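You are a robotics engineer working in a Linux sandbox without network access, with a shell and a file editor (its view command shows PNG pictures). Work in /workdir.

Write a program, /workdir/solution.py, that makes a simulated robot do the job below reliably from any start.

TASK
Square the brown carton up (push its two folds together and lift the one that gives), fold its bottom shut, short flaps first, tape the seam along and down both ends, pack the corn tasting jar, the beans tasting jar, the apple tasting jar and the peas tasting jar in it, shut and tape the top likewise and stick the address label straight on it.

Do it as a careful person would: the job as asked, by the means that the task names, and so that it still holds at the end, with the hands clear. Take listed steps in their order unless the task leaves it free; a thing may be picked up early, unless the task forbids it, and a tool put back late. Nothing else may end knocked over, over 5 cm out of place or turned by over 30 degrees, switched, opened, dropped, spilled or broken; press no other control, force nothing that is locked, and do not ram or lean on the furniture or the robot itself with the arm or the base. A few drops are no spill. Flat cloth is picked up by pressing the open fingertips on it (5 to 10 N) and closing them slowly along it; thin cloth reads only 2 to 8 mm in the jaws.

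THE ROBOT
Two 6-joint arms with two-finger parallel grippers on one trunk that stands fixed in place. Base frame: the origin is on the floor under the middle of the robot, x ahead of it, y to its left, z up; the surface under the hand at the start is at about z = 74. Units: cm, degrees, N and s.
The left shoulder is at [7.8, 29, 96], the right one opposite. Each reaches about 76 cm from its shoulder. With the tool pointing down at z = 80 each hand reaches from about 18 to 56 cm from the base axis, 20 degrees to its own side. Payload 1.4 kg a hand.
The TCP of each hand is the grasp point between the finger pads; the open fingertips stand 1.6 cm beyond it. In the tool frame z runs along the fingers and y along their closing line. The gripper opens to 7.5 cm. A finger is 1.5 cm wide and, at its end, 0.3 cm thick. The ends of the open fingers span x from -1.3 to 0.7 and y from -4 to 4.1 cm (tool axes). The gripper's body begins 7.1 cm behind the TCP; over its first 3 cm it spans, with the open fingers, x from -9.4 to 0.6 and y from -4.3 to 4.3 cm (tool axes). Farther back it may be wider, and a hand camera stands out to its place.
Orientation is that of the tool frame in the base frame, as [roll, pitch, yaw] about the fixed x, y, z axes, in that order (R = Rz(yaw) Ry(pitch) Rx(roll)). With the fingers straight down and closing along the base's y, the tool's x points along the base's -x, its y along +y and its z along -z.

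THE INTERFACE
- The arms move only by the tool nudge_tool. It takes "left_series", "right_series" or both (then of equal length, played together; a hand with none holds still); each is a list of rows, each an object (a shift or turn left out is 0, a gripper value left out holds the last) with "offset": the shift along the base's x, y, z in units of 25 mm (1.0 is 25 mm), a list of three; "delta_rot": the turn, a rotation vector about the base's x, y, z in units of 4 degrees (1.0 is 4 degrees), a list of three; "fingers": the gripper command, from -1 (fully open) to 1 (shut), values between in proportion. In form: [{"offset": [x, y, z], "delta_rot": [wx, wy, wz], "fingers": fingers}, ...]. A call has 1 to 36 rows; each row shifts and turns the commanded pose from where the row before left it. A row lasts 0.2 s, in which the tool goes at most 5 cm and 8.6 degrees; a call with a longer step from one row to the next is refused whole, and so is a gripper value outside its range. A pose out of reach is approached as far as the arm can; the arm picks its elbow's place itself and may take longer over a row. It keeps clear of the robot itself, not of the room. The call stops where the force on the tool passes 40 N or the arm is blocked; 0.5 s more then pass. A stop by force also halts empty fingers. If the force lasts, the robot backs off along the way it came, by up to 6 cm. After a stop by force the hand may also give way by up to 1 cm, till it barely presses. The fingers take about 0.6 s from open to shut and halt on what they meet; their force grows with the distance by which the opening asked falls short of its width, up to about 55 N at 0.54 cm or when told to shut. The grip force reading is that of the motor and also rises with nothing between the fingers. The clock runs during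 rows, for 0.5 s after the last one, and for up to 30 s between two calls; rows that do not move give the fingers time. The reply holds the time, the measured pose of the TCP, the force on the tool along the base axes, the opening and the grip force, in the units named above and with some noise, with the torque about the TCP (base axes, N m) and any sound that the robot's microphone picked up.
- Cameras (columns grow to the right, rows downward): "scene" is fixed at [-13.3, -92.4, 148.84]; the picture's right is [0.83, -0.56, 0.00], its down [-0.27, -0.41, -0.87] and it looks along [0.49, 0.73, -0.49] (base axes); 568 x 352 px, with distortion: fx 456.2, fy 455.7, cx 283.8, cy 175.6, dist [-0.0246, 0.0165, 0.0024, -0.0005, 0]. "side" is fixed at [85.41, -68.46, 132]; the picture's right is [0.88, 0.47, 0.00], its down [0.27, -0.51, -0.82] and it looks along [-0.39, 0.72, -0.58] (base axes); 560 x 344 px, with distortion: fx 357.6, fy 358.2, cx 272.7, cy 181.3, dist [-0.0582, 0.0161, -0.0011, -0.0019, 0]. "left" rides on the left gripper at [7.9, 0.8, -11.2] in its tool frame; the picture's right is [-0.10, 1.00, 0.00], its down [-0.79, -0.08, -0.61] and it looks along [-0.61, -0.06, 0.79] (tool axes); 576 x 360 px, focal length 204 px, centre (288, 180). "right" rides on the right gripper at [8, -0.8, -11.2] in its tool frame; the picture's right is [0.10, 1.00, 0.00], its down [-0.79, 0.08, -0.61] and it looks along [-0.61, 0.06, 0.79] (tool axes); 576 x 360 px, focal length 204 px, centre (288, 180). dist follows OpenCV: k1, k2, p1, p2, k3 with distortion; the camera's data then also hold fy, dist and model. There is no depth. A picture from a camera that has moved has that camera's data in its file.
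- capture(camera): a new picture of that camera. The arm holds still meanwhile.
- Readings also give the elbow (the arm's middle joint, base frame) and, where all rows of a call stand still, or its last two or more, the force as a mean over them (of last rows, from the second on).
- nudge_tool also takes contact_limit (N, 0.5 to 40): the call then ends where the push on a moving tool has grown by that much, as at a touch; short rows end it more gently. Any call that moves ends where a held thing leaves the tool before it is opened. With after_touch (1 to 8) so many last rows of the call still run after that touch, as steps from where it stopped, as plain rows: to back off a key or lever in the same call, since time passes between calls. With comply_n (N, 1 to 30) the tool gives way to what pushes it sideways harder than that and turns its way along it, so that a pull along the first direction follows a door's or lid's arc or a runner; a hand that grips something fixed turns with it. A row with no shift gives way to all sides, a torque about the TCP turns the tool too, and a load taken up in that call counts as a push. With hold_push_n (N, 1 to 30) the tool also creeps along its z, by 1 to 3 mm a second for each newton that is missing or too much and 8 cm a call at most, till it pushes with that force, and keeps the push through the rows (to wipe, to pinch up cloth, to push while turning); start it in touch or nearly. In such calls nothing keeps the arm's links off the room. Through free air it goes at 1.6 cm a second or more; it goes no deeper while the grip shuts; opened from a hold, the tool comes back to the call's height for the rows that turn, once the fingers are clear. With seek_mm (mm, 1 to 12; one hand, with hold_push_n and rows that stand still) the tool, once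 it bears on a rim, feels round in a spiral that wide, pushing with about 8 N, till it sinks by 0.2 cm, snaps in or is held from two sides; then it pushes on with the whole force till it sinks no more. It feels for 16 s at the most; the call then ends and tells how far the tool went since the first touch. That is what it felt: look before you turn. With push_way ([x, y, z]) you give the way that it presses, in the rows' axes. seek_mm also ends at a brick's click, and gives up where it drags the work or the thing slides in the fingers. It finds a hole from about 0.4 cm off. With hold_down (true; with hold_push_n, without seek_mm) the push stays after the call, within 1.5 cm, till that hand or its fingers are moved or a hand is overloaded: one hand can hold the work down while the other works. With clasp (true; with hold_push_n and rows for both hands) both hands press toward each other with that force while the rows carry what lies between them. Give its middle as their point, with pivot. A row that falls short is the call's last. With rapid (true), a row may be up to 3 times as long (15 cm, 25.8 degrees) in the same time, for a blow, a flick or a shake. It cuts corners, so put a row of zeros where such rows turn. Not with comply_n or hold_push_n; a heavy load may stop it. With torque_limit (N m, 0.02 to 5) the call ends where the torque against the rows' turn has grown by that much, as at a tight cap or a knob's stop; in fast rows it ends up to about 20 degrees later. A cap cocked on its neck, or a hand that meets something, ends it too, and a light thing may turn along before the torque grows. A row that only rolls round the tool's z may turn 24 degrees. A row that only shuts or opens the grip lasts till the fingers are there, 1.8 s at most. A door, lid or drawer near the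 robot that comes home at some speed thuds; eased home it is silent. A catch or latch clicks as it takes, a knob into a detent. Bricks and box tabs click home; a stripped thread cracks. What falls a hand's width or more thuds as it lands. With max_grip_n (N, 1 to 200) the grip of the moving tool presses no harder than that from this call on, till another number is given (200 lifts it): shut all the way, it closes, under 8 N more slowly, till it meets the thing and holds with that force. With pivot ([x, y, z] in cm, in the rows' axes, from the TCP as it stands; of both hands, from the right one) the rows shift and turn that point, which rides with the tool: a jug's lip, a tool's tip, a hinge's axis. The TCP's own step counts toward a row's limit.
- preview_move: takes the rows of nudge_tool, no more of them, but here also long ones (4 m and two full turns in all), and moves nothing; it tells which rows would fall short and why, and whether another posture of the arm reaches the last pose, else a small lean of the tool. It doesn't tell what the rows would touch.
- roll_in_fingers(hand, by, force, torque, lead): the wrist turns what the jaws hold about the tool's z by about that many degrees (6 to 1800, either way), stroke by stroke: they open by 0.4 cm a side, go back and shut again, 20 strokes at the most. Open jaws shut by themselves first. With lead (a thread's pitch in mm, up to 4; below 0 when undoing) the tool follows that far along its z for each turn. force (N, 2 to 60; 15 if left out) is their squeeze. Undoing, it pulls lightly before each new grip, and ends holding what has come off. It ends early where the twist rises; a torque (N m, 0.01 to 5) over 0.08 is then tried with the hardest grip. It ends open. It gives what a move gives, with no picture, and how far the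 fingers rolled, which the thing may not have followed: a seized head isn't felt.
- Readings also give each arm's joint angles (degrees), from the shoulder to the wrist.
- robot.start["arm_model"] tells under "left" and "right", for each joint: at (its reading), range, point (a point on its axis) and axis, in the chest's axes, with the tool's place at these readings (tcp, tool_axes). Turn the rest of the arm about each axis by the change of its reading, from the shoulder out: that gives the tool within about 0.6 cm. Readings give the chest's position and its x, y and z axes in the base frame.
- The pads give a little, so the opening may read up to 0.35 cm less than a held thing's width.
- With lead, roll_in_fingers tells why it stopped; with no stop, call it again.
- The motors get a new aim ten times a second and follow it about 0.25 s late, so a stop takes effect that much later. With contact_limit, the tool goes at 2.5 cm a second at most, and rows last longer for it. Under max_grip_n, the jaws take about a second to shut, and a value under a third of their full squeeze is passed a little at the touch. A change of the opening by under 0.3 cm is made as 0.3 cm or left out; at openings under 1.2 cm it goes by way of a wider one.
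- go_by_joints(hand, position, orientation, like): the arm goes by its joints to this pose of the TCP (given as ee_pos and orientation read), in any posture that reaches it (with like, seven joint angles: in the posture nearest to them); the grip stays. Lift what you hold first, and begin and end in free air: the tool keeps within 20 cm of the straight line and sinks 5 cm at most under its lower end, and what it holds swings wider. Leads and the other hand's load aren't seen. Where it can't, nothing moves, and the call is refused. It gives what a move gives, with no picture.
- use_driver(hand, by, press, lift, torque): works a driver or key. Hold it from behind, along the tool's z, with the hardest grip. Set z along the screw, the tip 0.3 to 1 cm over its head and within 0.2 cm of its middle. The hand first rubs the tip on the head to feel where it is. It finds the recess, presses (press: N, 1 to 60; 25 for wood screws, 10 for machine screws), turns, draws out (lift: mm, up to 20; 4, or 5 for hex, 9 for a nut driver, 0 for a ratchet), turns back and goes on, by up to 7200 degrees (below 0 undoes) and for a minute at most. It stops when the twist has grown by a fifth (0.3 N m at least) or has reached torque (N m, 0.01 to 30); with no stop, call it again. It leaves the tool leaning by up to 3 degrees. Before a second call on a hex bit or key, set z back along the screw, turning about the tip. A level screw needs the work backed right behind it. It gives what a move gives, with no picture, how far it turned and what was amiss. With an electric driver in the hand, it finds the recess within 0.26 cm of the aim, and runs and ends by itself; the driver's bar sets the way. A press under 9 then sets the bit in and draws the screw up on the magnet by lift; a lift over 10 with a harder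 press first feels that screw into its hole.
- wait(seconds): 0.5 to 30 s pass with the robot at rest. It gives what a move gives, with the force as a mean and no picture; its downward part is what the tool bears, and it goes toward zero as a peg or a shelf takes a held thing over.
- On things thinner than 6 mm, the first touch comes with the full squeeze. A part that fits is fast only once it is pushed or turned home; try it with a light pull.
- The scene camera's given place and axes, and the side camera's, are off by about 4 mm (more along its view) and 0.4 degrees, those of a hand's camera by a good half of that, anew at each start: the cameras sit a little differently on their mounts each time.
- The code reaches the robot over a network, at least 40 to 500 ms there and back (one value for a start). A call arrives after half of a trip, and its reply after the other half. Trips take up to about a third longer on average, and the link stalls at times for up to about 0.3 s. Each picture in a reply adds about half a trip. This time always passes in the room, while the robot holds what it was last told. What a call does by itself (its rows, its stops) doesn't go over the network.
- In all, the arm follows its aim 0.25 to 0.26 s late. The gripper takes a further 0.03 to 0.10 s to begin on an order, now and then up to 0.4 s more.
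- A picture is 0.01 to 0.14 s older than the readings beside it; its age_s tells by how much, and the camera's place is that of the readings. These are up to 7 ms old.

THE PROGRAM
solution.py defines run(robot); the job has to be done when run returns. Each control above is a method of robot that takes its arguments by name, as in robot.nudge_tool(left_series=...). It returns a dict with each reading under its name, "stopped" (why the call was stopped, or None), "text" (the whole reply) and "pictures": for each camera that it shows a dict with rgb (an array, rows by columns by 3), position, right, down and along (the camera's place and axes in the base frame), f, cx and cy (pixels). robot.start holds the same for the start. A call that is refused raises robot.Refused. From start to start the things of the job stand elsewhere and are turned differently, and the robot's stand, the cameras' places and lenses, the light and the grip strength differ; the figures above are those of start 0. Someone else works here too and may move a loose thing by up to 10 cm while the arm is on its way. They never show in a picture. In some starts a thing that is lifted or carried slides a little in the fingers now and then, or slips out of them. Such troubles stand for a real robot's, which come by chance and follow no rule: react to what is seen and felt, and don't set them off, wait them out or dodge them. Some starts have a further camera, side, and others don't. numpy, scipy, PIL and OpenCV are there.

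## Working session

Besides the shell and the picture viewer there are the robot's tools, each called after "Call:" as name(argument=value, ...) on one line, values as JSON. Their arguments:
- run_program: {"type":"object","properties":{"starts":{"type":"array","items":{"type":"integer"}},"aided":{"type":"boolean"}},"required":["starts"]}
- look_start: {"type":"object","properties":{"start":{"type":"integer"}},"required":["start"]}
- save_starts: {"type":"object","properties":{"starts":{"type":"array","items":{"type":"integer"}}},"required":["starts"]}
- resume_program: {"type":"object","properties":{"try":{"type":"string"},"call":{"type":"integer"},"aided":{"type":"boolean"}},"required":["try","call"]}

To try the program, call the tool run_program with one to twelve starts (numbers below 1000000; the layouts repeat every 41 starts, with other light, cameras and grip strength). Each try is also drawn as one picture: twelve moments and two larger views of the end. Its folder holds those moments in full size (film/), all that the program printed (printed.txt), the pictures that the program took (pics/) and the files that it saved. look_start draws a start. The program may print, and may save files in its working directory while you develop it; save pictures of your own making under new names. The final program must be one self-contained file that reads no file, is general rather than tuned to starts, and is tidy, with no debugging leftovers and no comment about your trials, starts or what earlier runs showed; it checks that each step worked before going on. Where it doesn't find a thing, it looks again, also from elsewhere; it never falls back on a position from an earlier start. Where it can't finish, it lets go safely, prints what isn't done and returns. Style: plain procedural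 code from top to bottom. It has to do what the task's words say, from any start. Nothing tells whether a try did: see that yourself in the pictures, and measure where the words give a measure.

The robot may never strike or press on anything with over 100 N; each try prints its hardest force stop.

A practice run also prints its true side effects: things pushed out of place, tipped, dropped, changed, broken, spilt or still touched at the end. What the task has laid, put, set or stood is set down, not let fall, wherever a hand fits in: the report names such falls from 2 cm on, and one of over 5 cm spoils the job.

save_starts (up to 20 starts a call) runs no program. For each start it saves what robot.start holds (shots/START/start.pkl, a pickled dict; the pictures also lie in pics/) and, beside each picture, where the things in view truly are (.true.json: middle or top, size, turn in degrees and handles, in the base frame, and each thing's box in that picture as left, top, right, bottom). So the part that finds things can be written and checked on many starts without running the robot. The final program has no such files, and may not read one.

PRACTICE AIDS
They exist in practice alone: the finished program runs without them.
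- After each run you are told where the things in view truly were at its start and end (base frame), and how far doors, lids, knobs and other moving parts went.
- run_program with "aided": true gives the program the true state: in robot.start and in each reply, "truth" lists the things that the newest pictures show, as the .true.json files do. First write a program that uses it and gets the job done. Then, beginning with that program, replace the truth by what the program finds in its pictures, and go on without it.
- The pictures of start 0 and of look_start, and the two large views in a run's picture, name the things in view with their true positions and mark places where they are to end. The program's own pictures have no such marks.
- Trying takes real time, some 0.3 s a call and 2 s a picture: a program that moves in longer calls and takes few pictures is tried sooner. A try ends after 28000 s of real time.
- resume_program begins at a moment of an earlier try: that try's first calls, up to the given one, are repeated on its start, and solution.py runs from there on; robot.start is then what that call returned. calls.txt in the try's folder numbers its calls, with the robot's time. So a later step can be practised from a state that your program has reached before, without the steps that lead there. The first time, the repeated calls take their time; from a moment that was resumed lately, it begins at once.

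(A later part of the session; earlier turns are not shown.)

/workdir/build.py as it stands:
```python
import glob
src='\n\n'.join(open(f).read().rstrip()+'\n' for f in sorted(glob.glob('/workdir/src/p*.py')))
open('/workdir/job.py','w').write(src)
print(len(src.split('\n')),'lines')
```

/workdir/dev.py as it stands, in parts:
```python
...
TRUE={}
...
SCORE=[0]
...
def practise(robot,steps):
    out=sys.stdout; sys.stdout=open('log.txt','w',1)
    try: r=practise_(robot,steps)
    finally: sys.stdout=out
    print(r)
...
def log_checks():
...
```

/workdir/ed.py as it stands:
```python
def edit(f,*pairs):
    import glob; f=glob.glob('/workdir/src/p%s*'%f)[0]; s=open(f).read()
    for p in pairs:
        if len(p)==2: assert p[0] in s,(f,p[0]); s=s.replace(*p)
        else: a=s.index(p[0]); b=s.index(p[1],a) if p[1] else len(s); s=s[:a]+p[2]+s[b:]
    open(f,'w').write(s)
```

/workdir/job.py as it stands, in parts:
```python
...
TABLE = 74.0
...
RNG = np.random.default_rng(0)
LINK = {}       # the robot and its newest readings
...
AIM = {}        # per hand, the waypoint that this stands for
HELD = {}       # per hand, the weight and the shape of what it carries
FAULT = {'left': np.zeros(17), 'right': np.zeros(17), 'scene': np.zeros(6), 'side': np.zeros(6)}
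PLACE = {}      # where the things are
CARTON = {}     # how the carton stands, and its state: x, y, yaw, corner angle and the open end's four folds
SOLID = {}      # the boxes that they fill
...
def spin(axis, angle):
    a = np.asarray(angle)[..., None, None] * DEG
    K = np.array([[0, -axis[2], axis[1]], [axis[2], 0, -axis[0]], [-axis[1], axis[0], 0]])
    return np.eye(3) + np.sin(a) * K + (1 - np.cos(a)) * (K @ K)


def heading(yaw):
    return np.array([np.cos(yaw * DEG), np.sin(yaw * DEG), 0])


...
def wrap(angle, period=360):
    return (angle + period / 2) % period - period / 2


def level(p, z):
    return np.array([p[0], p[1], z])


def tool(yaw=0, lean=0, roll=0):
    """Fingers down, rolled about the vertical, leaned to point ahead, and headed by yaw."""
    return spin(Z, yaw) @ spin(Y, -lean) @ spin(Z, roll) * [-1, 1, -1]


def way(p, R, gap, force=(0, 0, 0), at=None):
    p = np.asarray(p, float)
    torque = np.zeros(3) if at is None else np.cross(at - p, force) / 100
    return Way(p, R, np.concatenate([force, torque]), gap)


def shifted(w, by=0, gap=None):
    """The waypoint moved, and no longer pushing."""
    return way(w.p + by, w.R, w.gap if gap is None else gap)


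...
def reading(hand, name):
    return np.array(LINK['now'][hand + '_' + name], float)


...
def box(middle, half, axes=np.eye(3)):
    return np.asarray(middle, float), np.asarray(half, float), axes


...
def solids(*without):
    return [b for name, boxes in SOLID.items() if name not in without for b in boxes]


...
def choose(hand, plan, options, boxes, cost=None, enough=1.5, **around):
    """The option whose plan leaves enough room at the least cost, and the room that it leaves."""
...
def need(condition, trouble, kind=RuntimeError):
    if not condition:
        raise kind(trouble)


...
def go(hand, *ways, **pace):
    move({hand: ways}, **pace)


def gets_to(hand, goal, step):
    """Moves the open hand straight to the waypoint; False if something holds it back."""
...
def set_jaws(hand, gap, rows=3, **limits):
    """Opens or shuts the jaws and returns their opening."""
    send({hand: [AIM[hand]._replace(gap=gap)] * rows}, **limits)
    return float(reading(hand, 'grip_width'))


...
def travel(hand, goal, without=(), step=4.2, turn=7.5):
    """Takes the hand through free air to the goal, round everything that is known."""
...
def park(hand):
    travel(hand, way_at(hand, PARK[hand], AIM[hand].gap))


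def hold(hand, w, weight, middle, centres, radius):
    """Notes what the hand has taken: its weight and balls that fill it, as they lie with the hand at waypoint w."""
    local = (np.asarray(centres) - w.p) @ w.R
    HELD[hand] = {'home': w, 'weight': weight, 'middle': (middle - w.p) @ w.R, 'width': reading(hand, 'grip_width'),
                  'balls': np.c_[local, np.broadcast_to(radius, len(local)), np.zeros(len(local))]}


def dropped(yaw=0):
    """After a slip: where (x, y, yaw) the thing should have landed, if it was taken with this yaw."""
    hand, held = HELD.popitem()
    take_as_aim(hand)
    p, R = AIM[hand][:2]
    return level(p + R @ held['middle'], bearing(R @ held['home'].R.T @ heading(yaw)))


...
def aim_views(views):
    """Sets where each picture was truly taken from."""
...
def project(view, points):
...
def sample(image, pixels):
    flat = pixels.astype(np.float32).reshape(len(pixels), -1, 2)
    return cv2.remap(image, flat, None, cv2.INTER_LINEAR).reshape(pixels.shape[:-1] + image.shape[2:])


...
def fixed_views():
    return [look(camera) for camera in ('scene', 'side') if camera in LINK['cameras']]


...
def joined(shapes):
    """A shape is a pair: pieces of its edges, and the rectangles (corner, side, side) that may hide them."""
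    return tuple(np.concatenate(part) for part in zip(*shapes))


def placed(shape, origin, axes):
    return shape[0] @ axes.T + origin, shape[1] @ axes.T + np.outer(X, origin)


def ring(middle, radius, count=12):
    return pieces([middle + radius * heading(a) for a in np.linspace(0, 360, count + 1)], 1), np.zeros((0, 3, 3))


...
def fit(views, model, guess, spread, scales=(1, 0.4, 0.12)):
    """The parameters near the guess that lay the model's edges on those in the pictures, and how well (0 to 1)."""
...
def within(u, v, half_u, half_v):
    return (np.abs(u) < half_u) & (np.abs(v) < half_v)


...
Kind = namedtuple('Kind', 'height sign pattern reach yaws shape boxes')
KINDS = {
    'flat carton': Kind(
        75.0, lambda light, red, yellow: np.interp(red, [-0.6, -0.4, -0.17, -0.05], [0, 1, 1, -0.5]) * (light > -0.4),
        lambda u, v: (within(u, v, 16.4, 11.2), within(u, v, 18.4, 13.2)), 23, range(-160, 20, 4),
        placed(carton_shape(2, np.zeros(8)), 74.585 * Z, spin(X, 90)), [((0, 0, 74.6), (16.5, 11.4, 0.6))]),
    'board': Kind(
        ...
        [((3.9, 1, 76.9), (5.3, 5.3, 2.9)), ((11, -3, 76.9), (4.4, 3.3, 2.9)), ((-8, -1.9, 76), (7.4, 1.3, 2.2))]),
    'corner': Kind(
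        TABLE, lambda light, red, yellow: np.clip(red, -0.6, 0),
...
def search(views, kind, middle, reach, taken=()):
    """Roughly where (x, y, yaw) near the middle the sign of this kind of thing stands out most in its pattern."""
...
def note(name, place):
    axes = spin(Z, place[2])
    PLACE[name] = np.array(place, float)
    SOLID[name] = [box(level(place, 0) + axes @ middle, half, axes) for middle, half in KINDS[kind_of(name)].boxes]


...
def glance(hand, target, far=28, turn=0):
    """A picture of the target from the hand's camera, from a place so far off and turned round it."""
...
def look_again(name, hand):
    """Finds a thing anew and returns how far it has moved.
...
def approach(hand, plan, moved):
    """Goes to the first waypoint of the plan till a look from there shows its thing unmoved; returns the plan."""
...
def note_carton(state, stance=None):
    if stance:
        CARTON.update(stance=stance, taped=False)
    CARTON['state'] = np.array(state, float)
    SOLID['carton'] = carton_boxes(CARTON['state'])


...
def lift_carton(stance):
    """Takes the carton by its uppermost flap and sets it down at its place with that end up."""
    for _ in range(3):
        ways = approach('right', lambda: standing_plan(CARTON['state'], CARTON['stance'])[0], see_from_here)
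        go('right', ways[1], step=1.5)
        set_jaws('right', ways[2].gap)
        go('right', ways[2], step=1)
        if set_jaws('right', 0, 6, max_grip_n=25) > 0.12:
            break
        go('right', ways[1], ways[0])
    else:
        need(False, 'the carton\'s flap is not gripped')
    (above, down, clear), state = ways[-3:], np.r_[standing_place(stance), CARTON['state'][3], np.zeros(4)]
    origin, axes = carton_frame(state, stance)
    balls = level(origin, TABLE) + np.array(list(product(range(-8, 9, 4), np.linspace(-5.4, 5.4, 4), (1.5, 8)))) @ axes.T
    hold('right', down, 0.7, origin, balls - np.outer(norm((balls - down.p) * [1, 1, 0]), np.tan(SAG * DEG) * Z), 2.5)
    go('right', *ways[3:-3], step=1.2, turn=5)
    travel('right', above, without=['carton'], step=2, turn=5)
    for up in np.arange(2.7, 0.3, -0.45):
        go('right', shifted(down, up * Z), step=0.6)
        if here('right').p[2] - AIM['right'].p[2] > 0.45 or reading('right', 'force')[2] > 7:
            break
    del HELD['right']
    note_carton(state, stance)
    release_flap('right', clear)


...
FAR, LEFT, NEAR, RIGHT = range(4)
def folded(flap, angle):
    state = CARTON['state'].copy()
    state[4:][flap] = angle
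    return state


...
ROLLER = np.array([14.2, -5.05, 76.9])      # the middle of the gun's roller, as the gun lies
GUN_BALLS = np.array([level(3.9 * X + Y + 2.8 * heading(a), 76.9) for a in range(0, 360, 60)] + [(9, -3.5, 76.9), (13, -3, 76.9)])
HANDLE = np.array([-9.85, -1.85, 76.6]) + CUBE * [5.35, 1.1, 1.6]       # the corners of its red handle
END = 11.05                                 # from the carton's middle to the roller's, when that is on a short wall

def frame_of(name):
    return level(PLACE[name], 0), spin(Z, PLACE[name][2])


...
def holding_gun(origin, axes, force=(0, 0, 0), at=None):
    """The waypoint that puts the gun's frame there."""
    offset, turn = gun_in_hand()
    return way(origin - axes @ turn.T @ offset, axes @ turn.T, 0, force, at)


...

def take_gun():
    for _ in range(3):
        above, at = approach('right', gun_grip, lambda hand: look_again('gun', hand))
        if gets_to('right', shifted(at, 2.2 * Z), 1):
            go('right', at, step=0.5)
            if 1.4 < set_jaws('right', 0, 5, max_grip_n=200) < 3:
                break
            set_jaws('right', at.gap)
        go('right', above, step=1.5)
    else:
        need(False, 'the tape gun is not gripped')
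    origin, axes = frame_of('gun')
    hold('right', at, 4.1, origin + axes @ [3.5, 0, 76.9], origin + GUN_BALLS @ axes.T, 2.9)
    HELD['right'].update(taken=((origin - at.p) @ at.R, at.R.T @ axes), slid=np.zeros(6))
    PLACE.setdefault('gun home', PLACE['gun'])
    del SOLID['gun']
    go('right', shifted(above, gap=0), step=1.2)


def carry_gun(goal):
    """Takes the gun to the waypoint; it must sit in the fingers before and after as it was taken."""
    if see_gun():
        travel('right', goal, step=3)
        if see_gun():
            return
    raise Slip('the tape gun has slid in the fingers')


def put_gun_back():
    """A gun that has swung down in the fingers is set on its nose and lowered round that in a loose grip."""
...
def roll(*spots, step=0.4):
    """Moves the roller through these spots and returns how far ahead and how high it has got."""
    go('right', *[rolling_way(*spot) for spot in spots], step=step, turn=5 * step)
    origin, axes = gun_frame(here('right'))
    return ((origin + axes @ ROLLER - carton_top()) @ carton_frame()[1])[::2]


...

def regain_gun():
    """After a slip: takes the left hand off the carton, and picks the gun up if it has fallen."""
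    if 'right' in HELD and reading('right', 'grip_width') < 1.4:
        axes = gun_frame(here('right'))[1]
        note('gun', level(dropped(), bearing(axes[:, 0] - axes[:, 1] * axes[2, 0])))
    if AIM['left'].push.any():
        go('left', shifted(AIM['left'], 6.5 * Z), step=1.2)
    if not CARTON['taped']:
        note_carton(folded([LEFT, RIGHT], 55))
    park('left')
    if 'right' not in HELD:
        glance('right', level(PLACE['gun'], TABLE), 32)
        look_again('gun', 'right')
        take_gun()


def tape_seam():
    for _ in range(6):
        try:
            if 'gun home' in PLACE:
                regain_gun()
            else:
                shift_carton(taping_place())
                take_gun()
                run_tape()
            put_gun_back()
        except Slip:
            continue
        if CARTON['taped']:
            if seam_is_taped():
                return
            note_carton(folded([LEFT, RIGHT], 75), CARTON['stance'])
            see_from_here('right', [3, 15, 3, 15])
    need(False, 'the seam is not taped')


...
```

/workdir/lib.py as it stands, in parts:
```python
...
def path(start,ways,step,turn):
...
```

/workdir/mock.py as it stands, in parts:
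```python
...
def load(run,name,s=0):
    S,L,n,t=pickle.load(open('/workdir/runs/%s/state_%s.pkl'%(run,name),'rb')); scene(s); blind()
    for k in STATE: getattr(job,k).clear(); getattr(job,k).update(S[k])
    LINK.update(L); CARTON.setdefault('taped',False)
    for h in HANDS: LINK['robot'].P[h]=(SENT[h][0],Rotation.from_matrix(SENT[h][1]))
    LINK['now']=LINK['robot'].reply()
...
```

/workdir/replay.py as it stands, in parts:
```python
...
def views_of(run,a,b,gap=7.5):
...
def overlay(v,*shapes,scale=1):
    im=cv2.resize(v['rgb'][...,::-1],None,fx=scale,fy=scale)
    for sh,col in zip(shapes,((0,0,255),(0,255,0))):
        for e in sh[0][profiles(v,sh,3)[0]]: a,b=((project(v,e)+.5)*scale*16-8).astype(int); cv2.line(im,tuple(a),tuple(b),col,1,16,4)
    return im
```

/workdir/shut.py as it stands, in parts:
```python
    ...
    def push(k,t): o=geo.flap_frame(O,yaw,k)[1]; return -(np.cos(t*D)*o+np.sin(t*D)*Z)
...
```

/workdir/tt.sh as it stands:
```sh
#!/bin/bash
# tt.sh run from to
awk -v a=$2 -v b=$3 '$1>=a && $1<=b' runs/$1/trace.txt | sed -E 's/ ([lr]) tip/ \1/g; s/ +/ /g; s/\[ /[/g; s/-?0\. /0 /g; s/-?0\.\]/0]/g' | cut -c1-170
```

```bash
cd /workdir && cat > tmp/e2.py <<'E'
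from ed import edit
edit(4,
("    'corner': Kind(","""    'handle': Kind(
        77.5, lambda light, red, yellow: np.clip(red - yellow, 0.3, 1.3),
        lambda u, v: (within(u, v, 5.4, 1.3), within(u, v, 7, 4)), 9, range(-90, 90, 5), None, []),
    'corner': Kind("""))
edit(8,
("END = 11.05 ","""GUN_HULL = np.array([level(middle + radius * heading(a), z) for middle, radius in ((3.8 * X + Y, 5.5), (ROLLER, 1.2))
                     for a in range(0, 360, 20) for z in (74.1, 79.4)] + list(HANDLE))
GUN_RESTS = ((0, 0), (6, 90), (0, 180), (22, -90))      # the pitches and rolls at which it can rest
END = 11.05 """),
("def take_gun():","def carry_gun(",'''def lift_gun(above, at, origin, axes):
    """Goes down to the handle of the gun that has this frame and comes up again; True if the gun comes too."""
    if gets_to('right', shifted(at, 2.2 * Z), 1):
        go('right', at, step=0.5)
        if abs(set_jaws('right', 0, 5, max_grip_n=200) - at.gap + 2.7) < 0.8:
            hold('right', at, 4.1, origin + axes @ [3.5, 0, 76.9], origin + GUN_BALLS @ axes.T, 2.9)
            HELD['right'].update(taken=((origin - at.p) @ at.R, at.R.T @ axes), slid=np.zeros(6))
            del SOLID['gun']
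        else:
            set_jaws('right', at.gap)
    go('right', shifted(above, gap=AIM['right'].gap), step=1.2)
    return 'right' in HELD


def take_gun():
    for _ in range(3):
        above, at = approach('right', gun_grip, lambda hand: look_again('gun', hand))
        PLACE.setdefault('gun home', PLACE['gun'])
        if lift_gun(above, at, *frame_of('gun')):
            return
    need(False, 'the tape gun is not gripped')


'''),
("def regain_gun():","def tape_seam(",'''def fallen_frame(pose):
    """The frame of a gun that touches the table; the pose is its handle's x and y, its yaw, pitch and roll."""
    axes = spin(Z, pose[2]) @ spin(Y, -pose[3]) @ spin(X, pose[4])
    return level(pose[:3] - axes @ HANDLE.mean(0), TABLE - (GUN_HULL @ axes[2]).min()), axes


def find_fallen_gun():
    """The pose in which the gun has come to rest."""
    def model(pose):
        return placed(joined([KINDS['gun'].shape, ring((3.7, 0.9, 74.4), 5.53)]), *fallen_frame(pose))

    middle, views = level(PLACE['gun'], TABLE + 3), []
    SOLID['gun'] = [box(middle, (18, 18, 8))]
    for turn in (0, 35, -35, 70, -70):
        views.append(glance('right', middle, 34, turn))
        handle = search(views, 'handle', PLACE['gun'], 26)
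        pose, score = max((fit(views, model, np.r_[handle + back * Z, rest], [1, 1, 5, 2, 2], (1, 0.3))
                           for back in (0, 180) for rest in GUN_RESTS), key=lambda result: result[1])
        middle = level(fallen_frame(pose)[0], TABLE + 3)
        if score > 0.3 and len(views) > 1:
            note('gun', level(middle, wrap(pose[2])))
            return pose
    need(False, 'the fallen tape gun is not found')


def turn_gun_over(pose):
    """Takes the fallen gun by its handle and lays it down at its place, turned a quarter toward its flat side."""
    def grip(lean):
        at = way(origin + axes @ [-6.8, -1.85, 76.6] - 0.3 * Z, tool(pose[2], lean), 4.9 + abs(axes[2, 1]))
        return [shifted(at, 9 * Z), at]

    def plan(lean, x, y, yaw, short):
        at, (pitch, rolled) = grip(lean)[1], GUN_RESTS[int(pose[4] > 135)]
        home = PLACE['gun home'] + [x, y, yaw]
        there, turn = fallen_frame(np.r_[home - 10 * heading(home[2]), pitch, rolled + short * np.sign(pose[4])])
        down = way(there + turn @ axes.T @ (at.p - origin), turn @ axes.T @ at.R, 0)
        return grip(lean) + [shifted(down, 8 * Z), down, shifted(down, 2 * Z - 6 * down.R[:, 2], at.gap)]

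    origin, axes = fallen_frame(pose)
    options = product(range(-10, 51, 10), (-12, -6, 0), (-6, 0, 6), range(-60, 61, 20), (12, 18, 24))
    above, at, over, down, clear = plan(*choose(
        'right', plan, options, solids('gun', 'table'),
        lambda lean, x, y, yaw, short: (abs(x) + abs(y) + abs(yaw) / 5 + short) / 60)[0])
    travel('right', above)
    if lift_gun(above, at, origin, axes):
        travel('right', over, step=3)
        go('right', shifted(down, 1.5 * Z), step=1.5)
        go('right', down, step=0.35)
        del HELD['right']
        PLACE['gun'] = down.p
        release('right', clear)


def regain_gun():
    """After a slip: takes the left hand off the carton, and picks the gun up if it has fallen."""
    if 'right' in HELD and reading('right', 'grip_width') < 1.4:
        PLACE['gun'] = dropped()
    if AIM['left'].push.any():
        go('left', shifted(AIM['left'], 6.5 * Z), step=1.2)
    if not CARTON['taped']:
        note_carton(folded([LEFT, RIGHT], 55))
    park('left')
    for _ in range(6):
        if 'right' in HELD:
            return
        pose = find_fallen_gun()
        if abs(pose[4]) > 45:
            turn_gun_over(pose)
        else:
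            take_gun()
    need(False, 'the fallen tape gun is not picked up')


'''))
E
./py tmp/e2.py; sed -i 's/release_flap/release/g' src/*.py; python3 build.py; cat > tmp/u3.py <<'E'
from replay import *
import job as J,time
def model(pose): return placed(joined([KINDS['gun'].shape, ring((3.7, 0.9, 74.4), 5.53)]), *J.fallen_frame(pose))
ims=[]
for run,st,sets,c in (('148_start232','failed',[(249,250),(249,252),(252,256),(258,260),(264,270)],None),('128_start87','failed',[(333,340)],None),('128_start87','failed',[(235,237)],None)):
    load(run,st)
    for a,b in sets:
        V=views_of(run,a,b); t=time.time()
        h=search(V,'handle',PLACE['gun'],26)
        R=[fit(V, model, np.r_[h + back * Z, rest], [1, 1, 5, 2, 2], (1, 0.3)) for back in (0,180) for rest in J.GUN_RESTS]
        p=max(R,key=lambda r:r[1])[0]; print(run,a,[v['camera'] for v in V],h.round(1),np.round([r[1] for r in R],2),p.round(1),J.fallen_frame(p)[0][:2]+J.fallen_frame(p)[1][:2,2]*76.9,'%.1fs'%(time.time()-t))
        ims.append(cv2.resize(overlay([v for v in V if v['camera']!='left'][-1],model(p)),(576,360)))
cv2.imwrite('tmp/a.png',np.vstack([np.hstack(ims[1:3]),np.hstack(ims[5:7])]))
E
./py tmp/u3.py
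```

```text
2451 lines
148_start232 249 ['right', 'right'] [ 40.  -43.4  30. ] [0.32 0.34 0.36 0.36 0.31 0.59 0.42 0.55] [ 38.7 -43.4 208.    5.2  91.5] [ 29.97 -47.6 ] 0.5s
148_start232 249 ['right', 'right', 'right'] [ 40. -43.  15.] [0.32 0.25 0.25 0.31 0.37 0.47 0.37 0.48] [ 39.4 -43.5 194.5  21.9 -90.2] [ 29.99 -46.24] 0.5s
148_start232 252 ['right', 'right', 'right'] [ 36.8 -45.4  25. ] [0.36 0.36 0.34 0.43 0.4  0.41 0.41 0.27] [ 35.2 -44.5  33.1  22.4 -89.5] [ 43.27 -38.9 ] 0.6s
148_start232 258 ['right', 'right'] [ 47.2 -35.8  20. ] [0.32 0.28 0.27 0.28 0.34 0.35 0.33 0.34] [ 47.5 -35.6 205.3   4.7  90.2] [ 38.6  -39.47] 0.6s
148_start232 264 ['right', 'right', 'right', 'right'] [ 36.8 -45.   30. ] [0.31 0.36 0.34 0.44 0.24 0.23 0.25 0.22] [ 35.7 -45.6  37.8  20.1 -90.4] [ 43.3  -39.33] 0.9s
128_start87 333 ['left', 'right', 'scene', 'side'] [ 67.6 -73.8 -75. ] [0.31 0.32 0.34 0.29 0.29 0.27 0.28 0.28] [ 67.8 -73.7 -73.2  -0.1 181.3] [ 68.84 -83.67] 0.5s
128_start87 235 ['right', 'right'] [ 46.3 -50.7  -5. ] [0.41 0.23 0.33 0.22 0.63 0.4  0.47 0.28] [ 45.9 -50.7 173.2   2.4  -0.3] [ 35.88 -51.35] 0.4s
```

View /workdir/tmp/a.png

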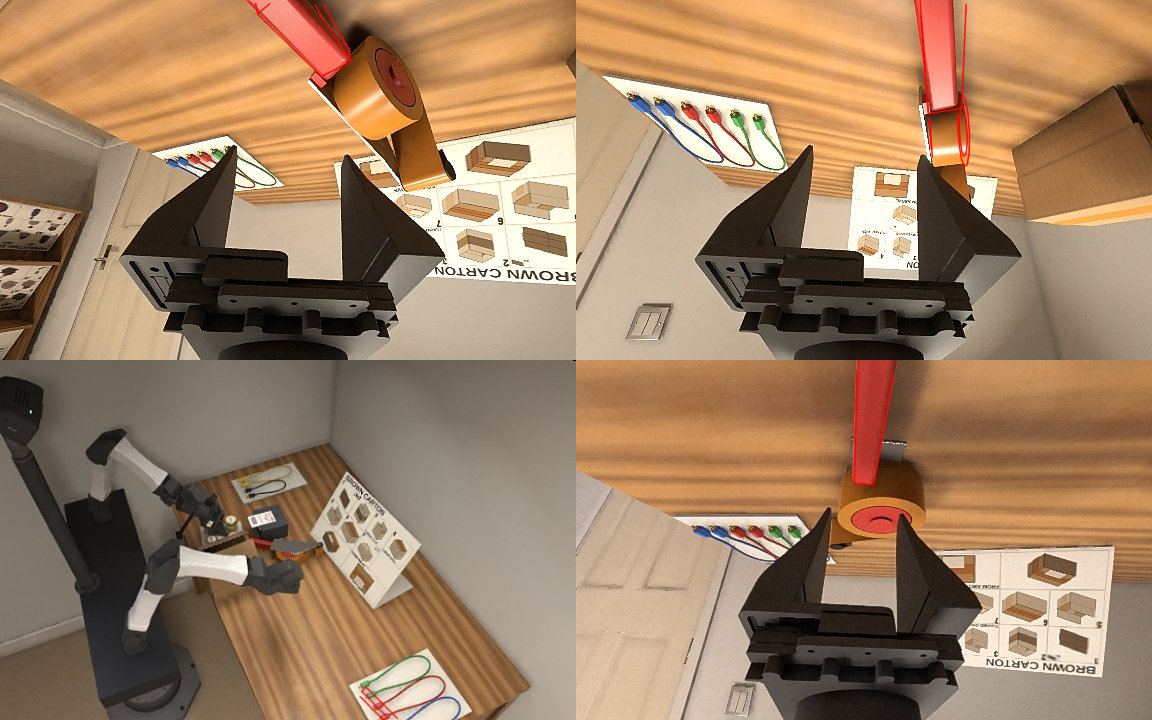

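```bash
cd /workdir && cat src/p2_see.py | sed -n 1,110p; cat > tmp/u4.py <<'E'
from replay import *
import job as J,time
ims=[]
for run,st,sets in (('148_start232','failed',[(254,254),(258,258),(272,275)]),('128_start87','failed',[(333,340),(237,237)])):
    load(run,st)
    for a,b in sets:
        for v in views_of(run,a,b):
            if v['camera']=='left': continue
            l,r,y=np.moveaxis(v['tone']-LINK['wood'][v['camera']],-1,0); im=v['rgb'][...,::-1].copy()//2+60
            im[(r+y>0.6)&(y>0.2)]=(0,255,255); im[(r-y>1.3)&(r>0.6)]=(0,0,255); im[v['clear']<900]//=3
            ims.append(cv2.resize(im,(480,300)))
ims=(ims+[ims[0]*0]*3)[:9]
cv2.imwrite('tmp/a.png',np.vstack([np.hstack(ims[k:k+3]) for k in (0,3,6)]))
E
./py tmp/u4.py
```

```text
# ---------------------------------------------------------------- pictures

CUBE = np.array(list(product((-1, 1), repeat=3)))


def aim_views(views):
    """Sets where each picture was truly taken from."""
    for camera, fault in FAULT.items():
        own = [v for v in views if v['camera'] == camera]
        p, R, mount = np.zeros((len(own), 3)), [np.eye(3)] * len(own), fault
        if own and camera in HANDS:
            q, give = np.array([v['joints'] for v in own]).swapaxes(0, 1)
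            p, R = frames(camera, q + misreading(camera, q, fault) - give)[:2]
            p, mount = p + fault[12:15], fault[6:12]
        turn = Rotation.from_rotvec(mount[:3], degrees=True).as_matrix()
        for v, origin, axes in zip(own, p, R):
            v['at'], v['axes'] = origin + axes @ (v['mount'][0] + mount[3:]), axes @ turn @ v['mount'][1]


def project(view, points):
    d = (points - view['at']) @ view['axes']
    x, y = np.moveaxis(d[..., :2] / np.maximum(d[..., 2:], 0.3), -1, 0)
    if view['dist'].any():
        k1, k2, p1, p2, k3 = view['dist']
        r = np.minimum(x * x + y * y, 1.5)
        s = 1 + r * (k1 + r * (k2 + r * k3))
        x, y = x * s + 2 * p1 * x * y + p2 * (r + 2 * x * x), y * s + p1 * (r + 2 * y * y) + 2 * p2 * x * y
    return np.stack([x, y], -1) * view['focus'] + view['centre']


def depth(view, points):
    return (points - view['at']) @ view['axes'][:, 2]


def sample(image, pixels):
    flat = pixels.astype(np.float32).reshape(len(pixels), -1, 2)
    return cv2.remap(image, flat, None, cv2.INTER_LINEAR).reshape(pixels.shape[:-1] + image.shape[2:])


def arm_hulls(hand):
    """Sets of points whose hulls cover the arm and what it holds."""
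    p, R, _, joints = frames(hand, true_joints(hand))
    half = reading(hand, 'grip_width') / 2
    finger = np.array([(0.8, -0.2, 1.8), (0.8, 0.5, 1.8), (-1.5, -0.2, 1.8), (-1.5, 0.6, 1.8), (0.8, -0.2, -7.1),
                       (0.8, 3.1, -7.1), (-9.4, -0.2, -6.5), (-9.4, 3.1, -7.1)]) + half * Y
    parts = [finger, finger * [1, -1, 1], CUBE * [5.1, max(half + 3, 4.5), 0.6] - [4.3, 0, 7.6],
             CUBE * [5.1, 4.5, 2] - [4.3, 0, 10], CUBE * [3.6, 3.6, 4.5] - [4.4, 0, 16],
             CUBE * [5, 2.4, 2] + [5.5, 0, -11.5]]
    if hand in HELD:
        balls = HELD[hand]['balls']
        parts.append((balls[:, None, :3] + 0.8 * CUBE * balls[:, None, 3:4]).reshape(-1, 3))
    links = [np.concatenate([a + 3.4 * CUBE, b + 3.4 * CUBE]) for a, b in zip(joints[1:4], joints[2:5])]
    return [hull + FAULT[hand][12:15] for hull in [p + part @ R.T for part in parts] + links]


def look(camera):
    """Takes a picture. Its tone holds the logarithms of brightness, of red over green and of green over blue."""
    picture = LINK['robot'].capture(camera=camera)['pictures'][camera]
    at = np.array(picture['position'], float)
    axes = Rotation.from_matrix(np.c_[picture['right'], picture['down'], picture['along']]).as_matrix()
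    red, green, blue = cv2.split(np.log(cv2.GaussianBlur(picture['rgb'].astype(np.float32), (0, 0), 0.6) + 12))
    view = {'camera': camera, 'rgb': picture['rgb'], 'mount': (at, axes),
            'focus': np.array([picture['f'], picture.get('fy', picture['f'])]),
            'centre': np.array([picture['cx'], picture['cy']]) - 0.5,
            'dist': np.array(picture.get('dist', np.zeros(5)), float),
            'tone': cv2.merge([green, 3 * (red - green), 1.5 * (green - blue)]),
            'clear': np.full(red.shape, 999, np.float32)}
    if camera in HANDS:
        p, R = read_pose(camera)
        q = joints_for(camera, p, R)[0]
        view['mount'] = (at - p) @ R, R.T @ axes
        view['joints'] = q, q + misreading(camera, q, FAULT[camera]) - true_joints(camera)
    aim_views([view])
    for hull in arm_hulls('left') + arm_hulls('right'):
        ahead = depth(view, hull)
        if ahead.min() > 0.3:
            outline = cv2.convexHull(np.clip(project(view, hull), -9000, 9000).astype(np.int32))
            covered = cv2.fillConvexPoly(np.zeros(red.shape, np.uint8), outline, 1) > 0
            view['clear'][covered] = np.minimum(view['clear'][covered], ahead.mean())
    return view


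def fixed_views():
    return [look(camera) for camera in ('scene', 'side') if camera in LINK['cameras']]
```

View /workdir/tmp/a.png

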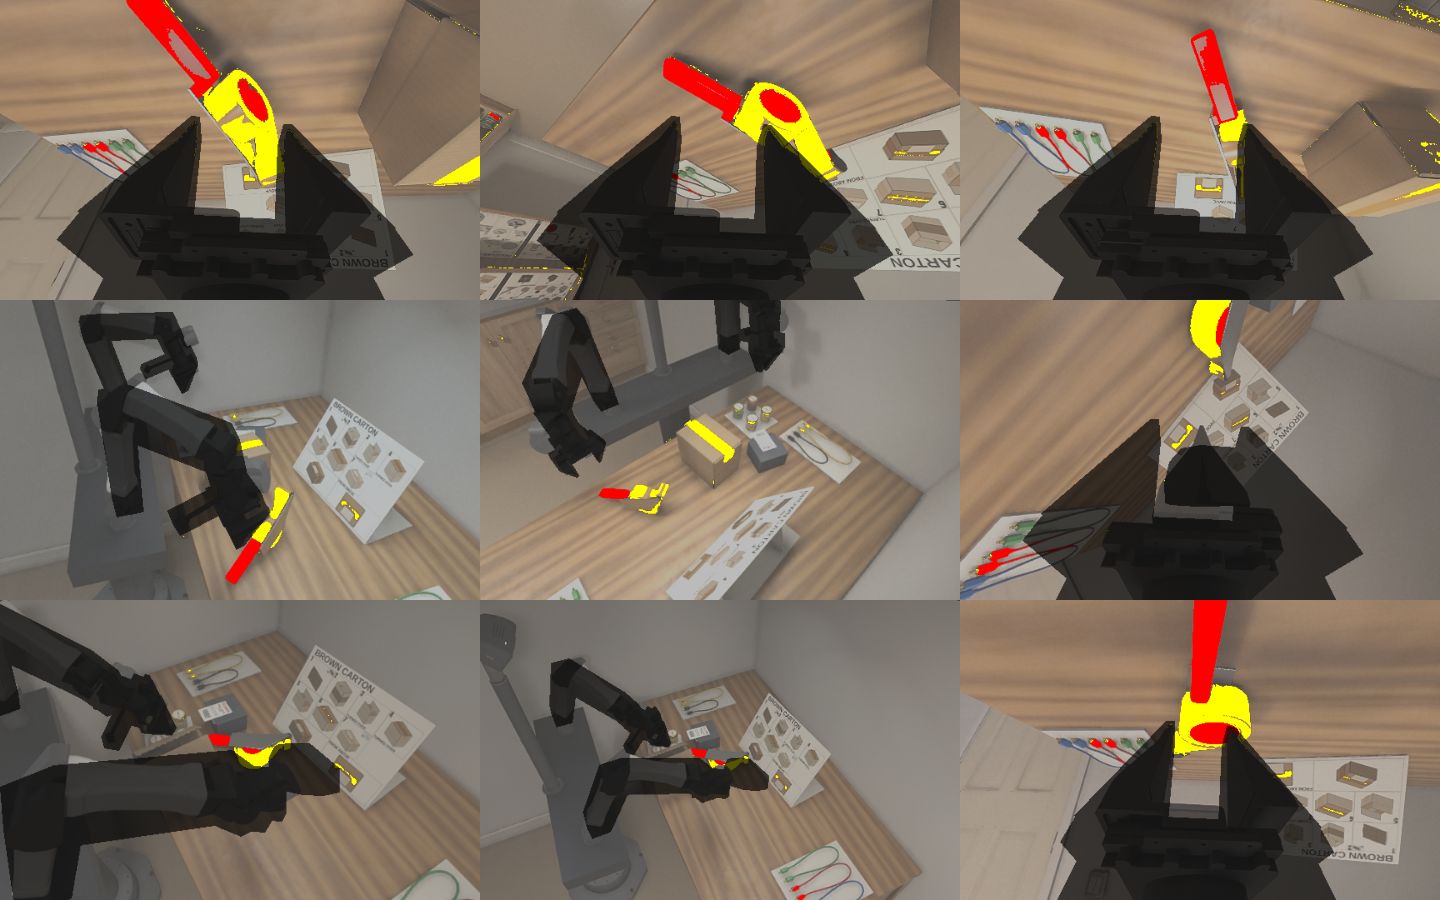

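```bash
cd /workdir && cat > tmp/e3.py <<'E'
from ed import edit
edit(4,("    'handle': Kind(","    'corner': Kind(",""))
edit(8,
("GUN_RESTS =","""RED_SPOTS = np.array([*product(np.linspace(-14.8, -5, 5), (-2.6, -1.1), (75.4, 77.8)), *product((2, 6), (-1, 3), [79.3])])
ORANGE_SPOTS = np.array([level(p, z) for z in (74.9, 78.8)
                         for p in [3.8 * X + Y + 5 * heading(a) for a in range(0, 360, 45)] + [(10, -4.8), (13, -5.5)]])
GUN_RESTS ="""),
("def fallen_frame(pose):","def turn_gun_over(",'''def fallen_frame(pose):
    """The frame of a gun that touches the table; the pose is its x, y, yaw, pitch and roll."""
    axes = spin(Z, pose[..., 2]) @ spin(Y, -pose[..., 3]) @ spin(X, pose[..., 4])
    lowest = (axes[..., 2, :] @ GUN_HULL.T).min(-1, keepdims=True)
    return np.concatenate([pose[..., :2] - 76.9 * axes[..., :2, 2], TABLE - lowest], -1), axes


def gun_colours(view):
    """For each pixel, how well a red and an orange part of the gun would agree with it."""
    _, red, yellow = np.moveaxis(view['tone'] - LINK['wood'][view['camera']], -1, 0)
    agreement = np.select([(red - yellow > 0.7)[..., None] & (red > 0.2)[..., None] & (red > 3 * yellow)[..., None],
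                           (np.minimum(red + yellow, 3 * yellow) > 0.6)[..., None]], [[1, 0], [0, 1]], -1)
    return cv2.blur((agreement * (view['clear'] > 990)[..., None]).astype(np.float32), (5, 5))


def search_fallen_gun(views, middle, rest):
    """The pose with this pitch and roll that agrees best with the colours in the views, and how well (up to 1)."""
    colours, poses = [gun_colours(view) for view in views], np.array([np.r_[middle, rest]])
    for count, spread in [(20000, 14)] + [(1000, 5 * 0.75 ** k) for k in range(12)]:
        tried = poses[RNG.integers(len(poses), size=count)] + RNG.normal(0, spread, (count, 5)) * [1, 1, 8, 0, 0]
        poses = np.r_[poses, tried]
        origins, axes = fallen_frame(poses)
        scores = np.mean([sample(colour[..., k], project(view, origins[:, None] + spots @ axes.swapaxes(1, 2))).mean(1)
                          for view, colour in zip(views, colours) for k, spots in enumerate((RED_SPOTS, ORANGE_SPOTS))], 0)
        poses = poses[np.argsort(-scores)[:40]]
    return poses[0], scores.max()


def find_fallen_gun():
    """The pose in which the gun has come to rest."""
    middle, views = level(PLACE['gun'], TABLE + 3), []
    SOLID['gun'] = [box(middle, (18, 18, 8))]
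    for turn in (0, 35, -35, 70, -70):
        views += [glance('right', middle, 34, turn)] + fixed_views()
        pose, score = max((search_fallen_gun(views, PLACE['gun'], rest) for rest in GUN_RESTS), key=lambda found: found[1])
        middle = level(pose, TABLE + 3)
        if score > 0.3 and turn:
            pose = fit(views, lambda x: placed(KINDS['gun'].shape, *fallen_frame(x)), pose, [0.4, 0.4, 2, 2, 2])[0]
            note('gun', level(pose, wrap(pose[2])))
            return pose
    need(False, 'the fallen tape gun is not found')


'''),
("""        home = PLACE['gun home'] + [x, y, yaw]
        there, turn = fallen_frame(np.r_[home - 10 * heading(home[2]), pitch, rolled + short * np.sign(pose[4])])
""","""        there, turn = fallen_frame(np.r_[PLACE['gun home'] + [x, y, yaw], pitch, rolled + short * np.sign(pose[4])])
"""))
E
./py tmp/e3.py; python3 build.py; cat > tmp/u3.py <<'E'
from replay import *
import job as J,time
def model(pose): return placed(KINDS['gun'].shape, *J.fallen_frame(pose))
ims=[]
for run,st,sets in (('148_start232','failed',[(249,250),(249,252),(252,256),(258,260),(270,275)]),('128_start87','failed',[(333,340),(235,237)]),('148_start233','found',[(30,45)]),('148_start234','found',[(36,45)]),('148_start236','found',[(38,45)])):
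    load(run,st); g=PLACE['gun'].copy(); F={k:v.copy() for k,v in FAULT.items()}
    for a,b in sets:
        V=[v for v in views_of(run,a,b) if v['camera']!='left']; FAULT.update(F); aim_views(V); t=time.time()
        R=[J.search_fallen_gun(V,g+[6,6,0],rest) for rest in J.GUN_RESTS]
        p=max(R,key=lambda r:r[1])[0]; q,s=fit(V,model,p,[0.4,0.4,2,2,2]); print(run,a,len(V),g.round(1),np.round([r[1] for r in R],2),p.round(1),q.round(1),round(s,2),'%.1fs'%(time.time()-t))
E
./py tmp/u3.py
```

```text
2468 lines
148_start232 249 2 [ 49.  -50.4  -0.6] [0.34 0.66 0.39 0.64] [ 47.8 -37.1  36.6   6.   90. ] [ 48.1 -37.6  36.4   4.6  87.9] 0.34 1.0s
148_start232 249 3 [ 49.  -50.4  -0.6] [0.33 0.56 0.38 0.59] [ 46.2 -37.9  36.6  22.  -90. ] [ 45.3 -37.9  36.7  23.3 -90.3] 0.4 1.3s
148_start232 252 3 [ 49.  -50.4  -0.6] [0.34 0.4  0.37 0.58] [ 43.  -39.4  37.6  22.  -90. ] [ 43.  -39.5  37.2  22.4 -90.1] 0.52 1.4s
148_start232 258 2 [ 49.  -50.4  -0.6] [0.74 0.61 0.57 0.82] [ 43.1 -39.2  37.5  22.  -90. ] [ 43.3 -39.4  38.5  21.4 -90.7] 0.56 0.9s
148_start232 270 4 [ 49.  -50.4  -0.6] [0.16 0.19 0.17 0.35] [ 43.7 -39.1  36.6  22.  -90. ] [ 43.2 -39.7  36.3  22.4 -92.4] 0.39 1.9s
128_start87 333 3 [ 51.  -51.6  -6.8] [0.07 0.09 0.07 0.17] [ 59.3 -11.1 -97.3  22.  -90. ] [ 59.8 -11.2 -95.2  24.4 -90.2] 0.22 1.5s
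128_start87 235 2 [ 51.  -51.6  -6.8] [0.61 0.32 0.37 0.4 ] [ 53.2 -49.9  -6.6   0.    0. ] [ 53.1 -49.8  -8.1  -0.1   0.3] 0.64 1.0s
148_start233 30 9 [ 38.6 -51.8  10.1] [0.17 0.06 0.07 0.07] [ 39.  -51.7   9.4   0.    0. ] [ 38.5 -51.7   9.6   0.1   1. ] 0.53 3.9s
148_start234 36 6 [ 33.1 -50.1 -10.4] [0.09 0.02 0.02 0.04] [ 33.1 -50.4 -11.    0.    0. ] [ 33.  -50.2 -10.5   0.4   0. ] 0.53 2.5s
148_start236 38 5 [ 47.1 -48.4  -8.5] [0.13 0.04 0.03 0.06] [ 47.3 -48.6  -7.8   0.    0. ] [ 47.1 -48.4  -7.9   0.4   1. ] 0.5 2.2s
```

```bash
cd /workdir && cat > tmp/e4.py <<'E'
from ed import edit
edit(8,
("        pose, score = max((search_fallen_gun","    need(False, 'the fallen tape gun is not found')",
'''        *_, (_, second), (pose, best) = sorted((search_fallen_gun(views, PLACE['gun'], rest) for rest in GUN_RESTS),
                                               key=lambda result: result[1])
        pose, score = fit(views, lambda x: placed(KINDS['gun'].shape, *fallen_frame(x)), pose, [0.4, 0.4, 2, 2, 2])
        middle = level(pose, TABLE + 3)
        if turn and best > max(0.12, 1.15 * second) and score > 0.3:
            note('gun', level(pose, wrap(pose[2])))
            return pose
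'''))
E
./py tmp/e4.py; python3 build.py; cat > solution.py <<'F'
import sys,os; sys.path.insert(0,'/workdir'); os.environ['FROM']='start232'
from dev import *
def run(robot):
    log_checks(); f0=job.find_fallen_gun; c0=job.choose; s0=job.search_fallen_gun
    def ff():
        r=f0(); t=TRUE['red tape gun']; print('fallen',LINK['robot'].n,r.round(1),SCORE,t['centre'],t['yaw']); return r
    def ch(*a,**k):
        r=c0(*a,**k)
        if len(r[0])==5: print('choose',r)
        return r
    def sf(*a):
        r=s0(*a); print('%.2f'%r[1],end=' '); return r
    job.find_fallen_gun,job.choose,job.search_fallen_gun=ff,ch,sf
    practise(robot,[('failed',None),('taped',job.tape_seam)])
F
```

```text
2469 lines
```

Call:
resume_program(try="148_start232", call=271, aided=true)

```text
start 232: the program ran to its end; ended at 529 s after 47 calls; force stops 0; side effects: none; picture: runs/151_start232/film.png
truly, at the start (base frame, cm): brown carton middle [44.5, -13.0, 74.2], turned -109.0 degrees; corn tasting jar middle [40.3, 25.3, 77.9], turned -180.0 degrees; brown carton inside top [40.7, -11.7, 81.1], turned -109.0 degrees; beans tasting jar middle [31.3, 25.2, 77.9], turned -180.0 degrees; apple tasting jar middle [40.4, 16.7, 77.9], turned -180.0 degrees; peas tasting jar middle [31.4, 16.6, 77.9], turned -180.0 degrees; address label middle [52.4, 11.5, 81.5], turned -105.0 degrees; tasting jar board middle [35.8, 20.9, 74.4], turned -180.0 degrees; brown carton left bottom flap middle [38.2, -7.9, 74.8], turned to 0.0 degrees (shut 90.0, open 0.0); brown carton front bottom flap middle [36.9, -10.3, 74.2], turned to 0.0 degrees (shut 90.0, open 0.0); brown carton left wall middle [45.4, -10.4, 74.8], turned to 2.0 degrees (shut 90.0, open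 0.0); brown carton back bottom flap middle [32.4, -23.1, 75.0], turned to 0.0 degrees (shut 90.0, open 0.0); brown carton right bottom flap middle [31.8, -25.8, 74.4], turned to -0.0 degrees (shut 90.0, open 0.0); brown carton back wall middle [39.9, -25.7, 75.0], turned to 178.0 degrees (shut 90.0, open 0.0); brown carton left top flap middle [52.6, -13.0, 74.8], turned to 0.0 degrees (shut 90.0, open 0.0); brown carton front top flap middle [52.0, -15.7, 74.2], turned to 0.0 degrees (shut 90.0, open 0.0)
truly, at the end (base frame, cm): brown carton middle [43.5, -2.2, 85.4], turned -173.0 degrees; corn tasting jar middle [40.3, 25.3, 77.9], turned -180.0 degrees; brown carton inside top [44.3, -9.1, 89.4], turned -173.0 degrees; beans tasting jar middle [31.3, 25.2, 77.9], turned -180.0 degrees; apple tasting jar middle [40.4, 16.7, 77.9], turned -180.0 degrees; peas tasting jar middle [31.4, 16.6, 77.9], turned -180.0 degrees; address label middle [52.4, 11.5, 81.5], turned -105.0 degrees; brown carton right bottom flap middle [38.1, -9.9, 89.6], turned to 90.0 degrees (shut 90.0, open 0.0); brown carton right wall middle [34.7, -10.3, 85.4], turned to 89.8 degrees (shut 90.0, open 0.0); brown carton back bottom flap middle [44.7, -12.6, 89.9], turned to 90.3 degrees (shut 90.0, open 0.0); brown carton front bottom flap middle [43.9, -5.6, 89.9], turned to 90.4 degrees (shut 90.0, open 0.0); brown carton back wall middle [45.2, -16.0, 85.4], turned to 90.2 degrees (shut 90.0, open 0.0); brown carton right top flap middle [34.7, -10.3, 77.8], turned to 0.0 degrees (shut 90.0, open 0.0); brown carton left bottom flap middle [50.5, -8.3, 89.6], turned to 90.0 degrees (shut 90.0, open 0.0); tasting jar board middle [35.8, 20.9, 74.4], turned -180.0 degrees; brown carton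 back top flap middle [45.2, -15.9, 77.4], turned to 1.5 degrees (shut 90.0, open 0.0)
truly, parts that move: brown carton left bottom flap turns from 90 (shut) to 0 (open) degrees: 0 at the start, 0 to 107.2 on the way, 90 at the end; brown carton front bottom flap turns from 90 (shut) to 0 (open) degrees: 0 at the start, 0 to 90.4 on the way, 90.4 at the end; brown carton left wall turns from 90 (shut) to 0 (open) degrees: 2 at the start, 2 to 135 on the way, 89.8 at the end; brown carton back bottom flap turns from 90 (shut) to 0 (open) degrees: 0 at the start, -9.5 to 90.4 on the way, 90.3 at the end; brown carton right bottom flap turns from 90 (shut) to 0 (open) degrees: -0 at the start, -0 to 99 on the way, 90 at the end; brown carton back wall turns from 90 (shut) to 0 (open) degrees: 178 at the start, 45 to 178 on the way, 90.2 at the end; brown carton left top flap turns from 90 (shut) to 0 (open) degrees: 0 at the start, 0 to 0.4 on the way, 0.4 at the end; brown carton front top flap turns from 90 (shut) to 0 (open) degrees: 0 at the start, -0.7 to 6.1 on the way, 3.1 at the end
done
```

```bash
cd /workdir && cut -c1-200 runs/151*/log.txt; ./tt.sh 151_start232 270 330
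```

```text
0.08 0.14 0.07 0.35 0.08 0.16 0.08 0.35 fallen 280 [ 43.2 -39.4  37.7  21.6 -90.4] [np.float64(0.41319403885280975)] [43.5, -40.0, 78.9] 37.0
choose ((40, 0, 0, -40, 12), np.float64(1.7959259203307087))
0.52 0.17 0.24 0.19 0.52 0.18 0.25 0.21 fallen 298 [ 41.2 -49.3 316.6  -0.1   2. ] [np.float64(0.5464791974556145)] [41.2, -49.7, 76.9] -43.0
inhand 306 0.53 [-0.1 -0.3  0.1] True
inhand 308 0.55 [-0.1 -0.4  0.1] True
see 0.45 n317 t527 est 43.9 -8.8 y6 s91 90 90 90 90 | true d0.4 -0.3 0.1 r0 0 1 s89 90 90 90 90
shown [1.52 1.53 1.46 1.4  1.4  1.37]
shown [1.24 1.2  1.18 1.22 1.21 1.18]
== taped n318 t529
272 travel l[32.2 27.1 95.8] d[-0.3 -0.5 0 ] F[-1 0 -1] T[0 0 0] w3.0
273 travel r[40.1 -45.8 93.7] d[0.1 0.3 0.2] F[2 -1 1] T[0 0 0.1] w7.5
277 travel r[33.7 -42.9 93.6] d[0 0.1 0.1] F[0 0 0] T[0 0 0] w7.5
281 travel r[38.7 -43.3 85.9] d[0 0 0.2] F[-1 1 1] T[0 0 0] w5.8
282 gets_to r[38.4 -43.4 79.1] d[-0.2 -0.1 0.2] F[0 -1 1] T[0 0 -0.1] w5.8
283 lift_gun r[38.6 -43.3 76.7] d[0 0 0.1] F[0 0 0] T[0 0 0] w5.8
284 set_jaws r[38.6 -43.2 76.7] d[0 0.1 0.1] F[0 0 0] T[0 0 -0.1] w3.4
285 lift_gun r[38.5 -43.5 85.7] d[-0.1 -0.2 0 ] F[0 0 -5] T[-0.2 0.3 0 ] w3.4
286 travel r[39.2 -46. 85.2] d[-0.2 0 -0.5] F[-1 2 -3] T[0.2 0.4 0 ] w3.4
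287 turn_gun_over r[39.6 -46.1 79. ] d[0.1 0 -0.3] F[1 -1 -4] T[0.2 0.4 0 ] w3.4
288 turn_gun_over r[39.5 -46.2 77.5] d[0 -0.1 -0.3] F[0 1 -2] T[0.2 0.4 0 ] w3.4
289 set_jaws r[39.7 -46.2 78. ] d[0.2 -0.2 0.2] F[1 -1 3] T[-0.2 0.2 0 ] w5.7
290 release r[34.6 -49.6 80.9] d[0 -0.3 0 ] F[1 0 -1] T[0 0 0] w5.8
291 travel r[29.4 -42.2 93.4] d[0.2 0.1 -0.1] F[1 -1 0] T[0 0 0] w7.5
295 travel r[31. -50.4 93.4] d[0 0 -0.1] F[0 1 -1] T[0 0 0] w7.5
299 travel r[36.2 -47. 83.8] d[0.1 0.1 0.1] F[1 -1 0] T[0 0 0] w4.9
300 settle gun 1 [41.5 -49.5 -43.1] 0.60
301 travel r[36.6 -47.2 83.8] d[0.1 0.1 0.1] F[-2 1 0] T[0 0 0] w4.9
302 gets_to r[36.5 -47.2 77.2] d[0.1 0.1 0.3] F[0 -1 1] T[0 0 0] w4.9
303 lift_gun r[36.4 -47.2 74.6] d[0 0.1 -0.1] F[0 1 1] T[0 0 0] w4.9
304 set_jaws r[36.4 -47.3 74.6] d[0 0 -0.1] F[0 0 0] T[0 0 0] w2.2
305 lift_gun r[36.2 -47.1 83.5] d[-0.3 0.2 -0.2] F[1 -1 -5] T[0.1 0.2 0 ] w2.2
307 travel r[39.4 -52. 83.3] d[-0.2 -0.1 0 ] F[0 0 -4] T[-0.1 0.3 -0.1] w2.2
309 put_gun_back r[39.9 -52.2 76.7] d[0 -0.2 0.2] F[0 0 -4] T[-0.1 0.4 0 ] w2.2
310 put_gun_back r[39.6 -52.1 74.7] d[0 -0.2 0.3] F[-1 -1 -1] T[0 0.3 0 ] w2.2
311 put_gun_back r[39.8 -52. 74.6] d[0.2 -0.1 0.3] F[0 0 1] T[0.1 0.3 0 ] w2.2
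312 set_jaws r[39.7 -52. 74.4] d[0.1 -0.1 0.1] F[-3 1 7] T[-0.2 0 -0.1] w5.5
313 put_gun_back r[39.6 -51.9 83.3] d[0 0.1 0 ] F[0 0 -2] T[0 0 0] w5.5
314 travel r[31.8 -10.6 96.8] d[-0.1 0.1 -0.5] F[-1 0 -1] T[0 0 0] w7.5
```

```bash
cd /workdir && cat > solution.py <<'F'
import sys,os; sys.path.insert(0,'/workdir'); os.environ['FROM']='start232'
from dev import *
def drop(rolled,high):
    job.take_gun()
    def plan(x,y,yaw,pitch):
        o,a=job.fallen_frame(np.array([x,y,yaw,pitch,rolled],float)); return [job.holding_gun(o+high*Z,a)]
    b,r=choose('right',plan,product((42,48,54),(-52,-45,-38),range(-60,61,20),(-10,-20,-30,-40)),solids(),lambda x,y,yaw,p:-p/30+abs(yaw)/200); print('drop',rolled,b,r)
    job.travel('right',plan(*b)[0],step=3)
    h=HELD.pop('right'); job.set_jaws('right',7.5,6); job.go('right',shifted(AIM['right'],-6*AIM['right'].R[:,2])); job.set_jaws('right',0,4); HELD['right']=h
    job.regain_gun(); job.put_gun_back()
def run(robot):
    log_checks(); f0=job.find_fallen_gun; c0=job.choose; s0=job.search_fallen_gun
    def ff():
        r=f0(); t=TRUE['red tape gun']; print('fallen',LINK['robot'].n,r.round(1),'%.2f'%SCORE[0],t['centre'],t['yaw']); return r
    def ch(*a,**k):
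        r=c0(*a,**k)
        if len(r[0])==5: print('choose',r)
        return r
    def sf(*a):
        r=s0(*a); print('%.2f'%r[1],end=' '); return r
    job.find_fallen_gun,job.choose,job.search_fallen_gun=ff,ch,sf
    practise(robot,[('taped',None)]+[('d%d'%k,lambda a=a:drop(*a)) for k,a in enumerate([(150,2),(90,2),(70,12),(40,15),(-140,3)])])
F
```

```text
(no output)
```

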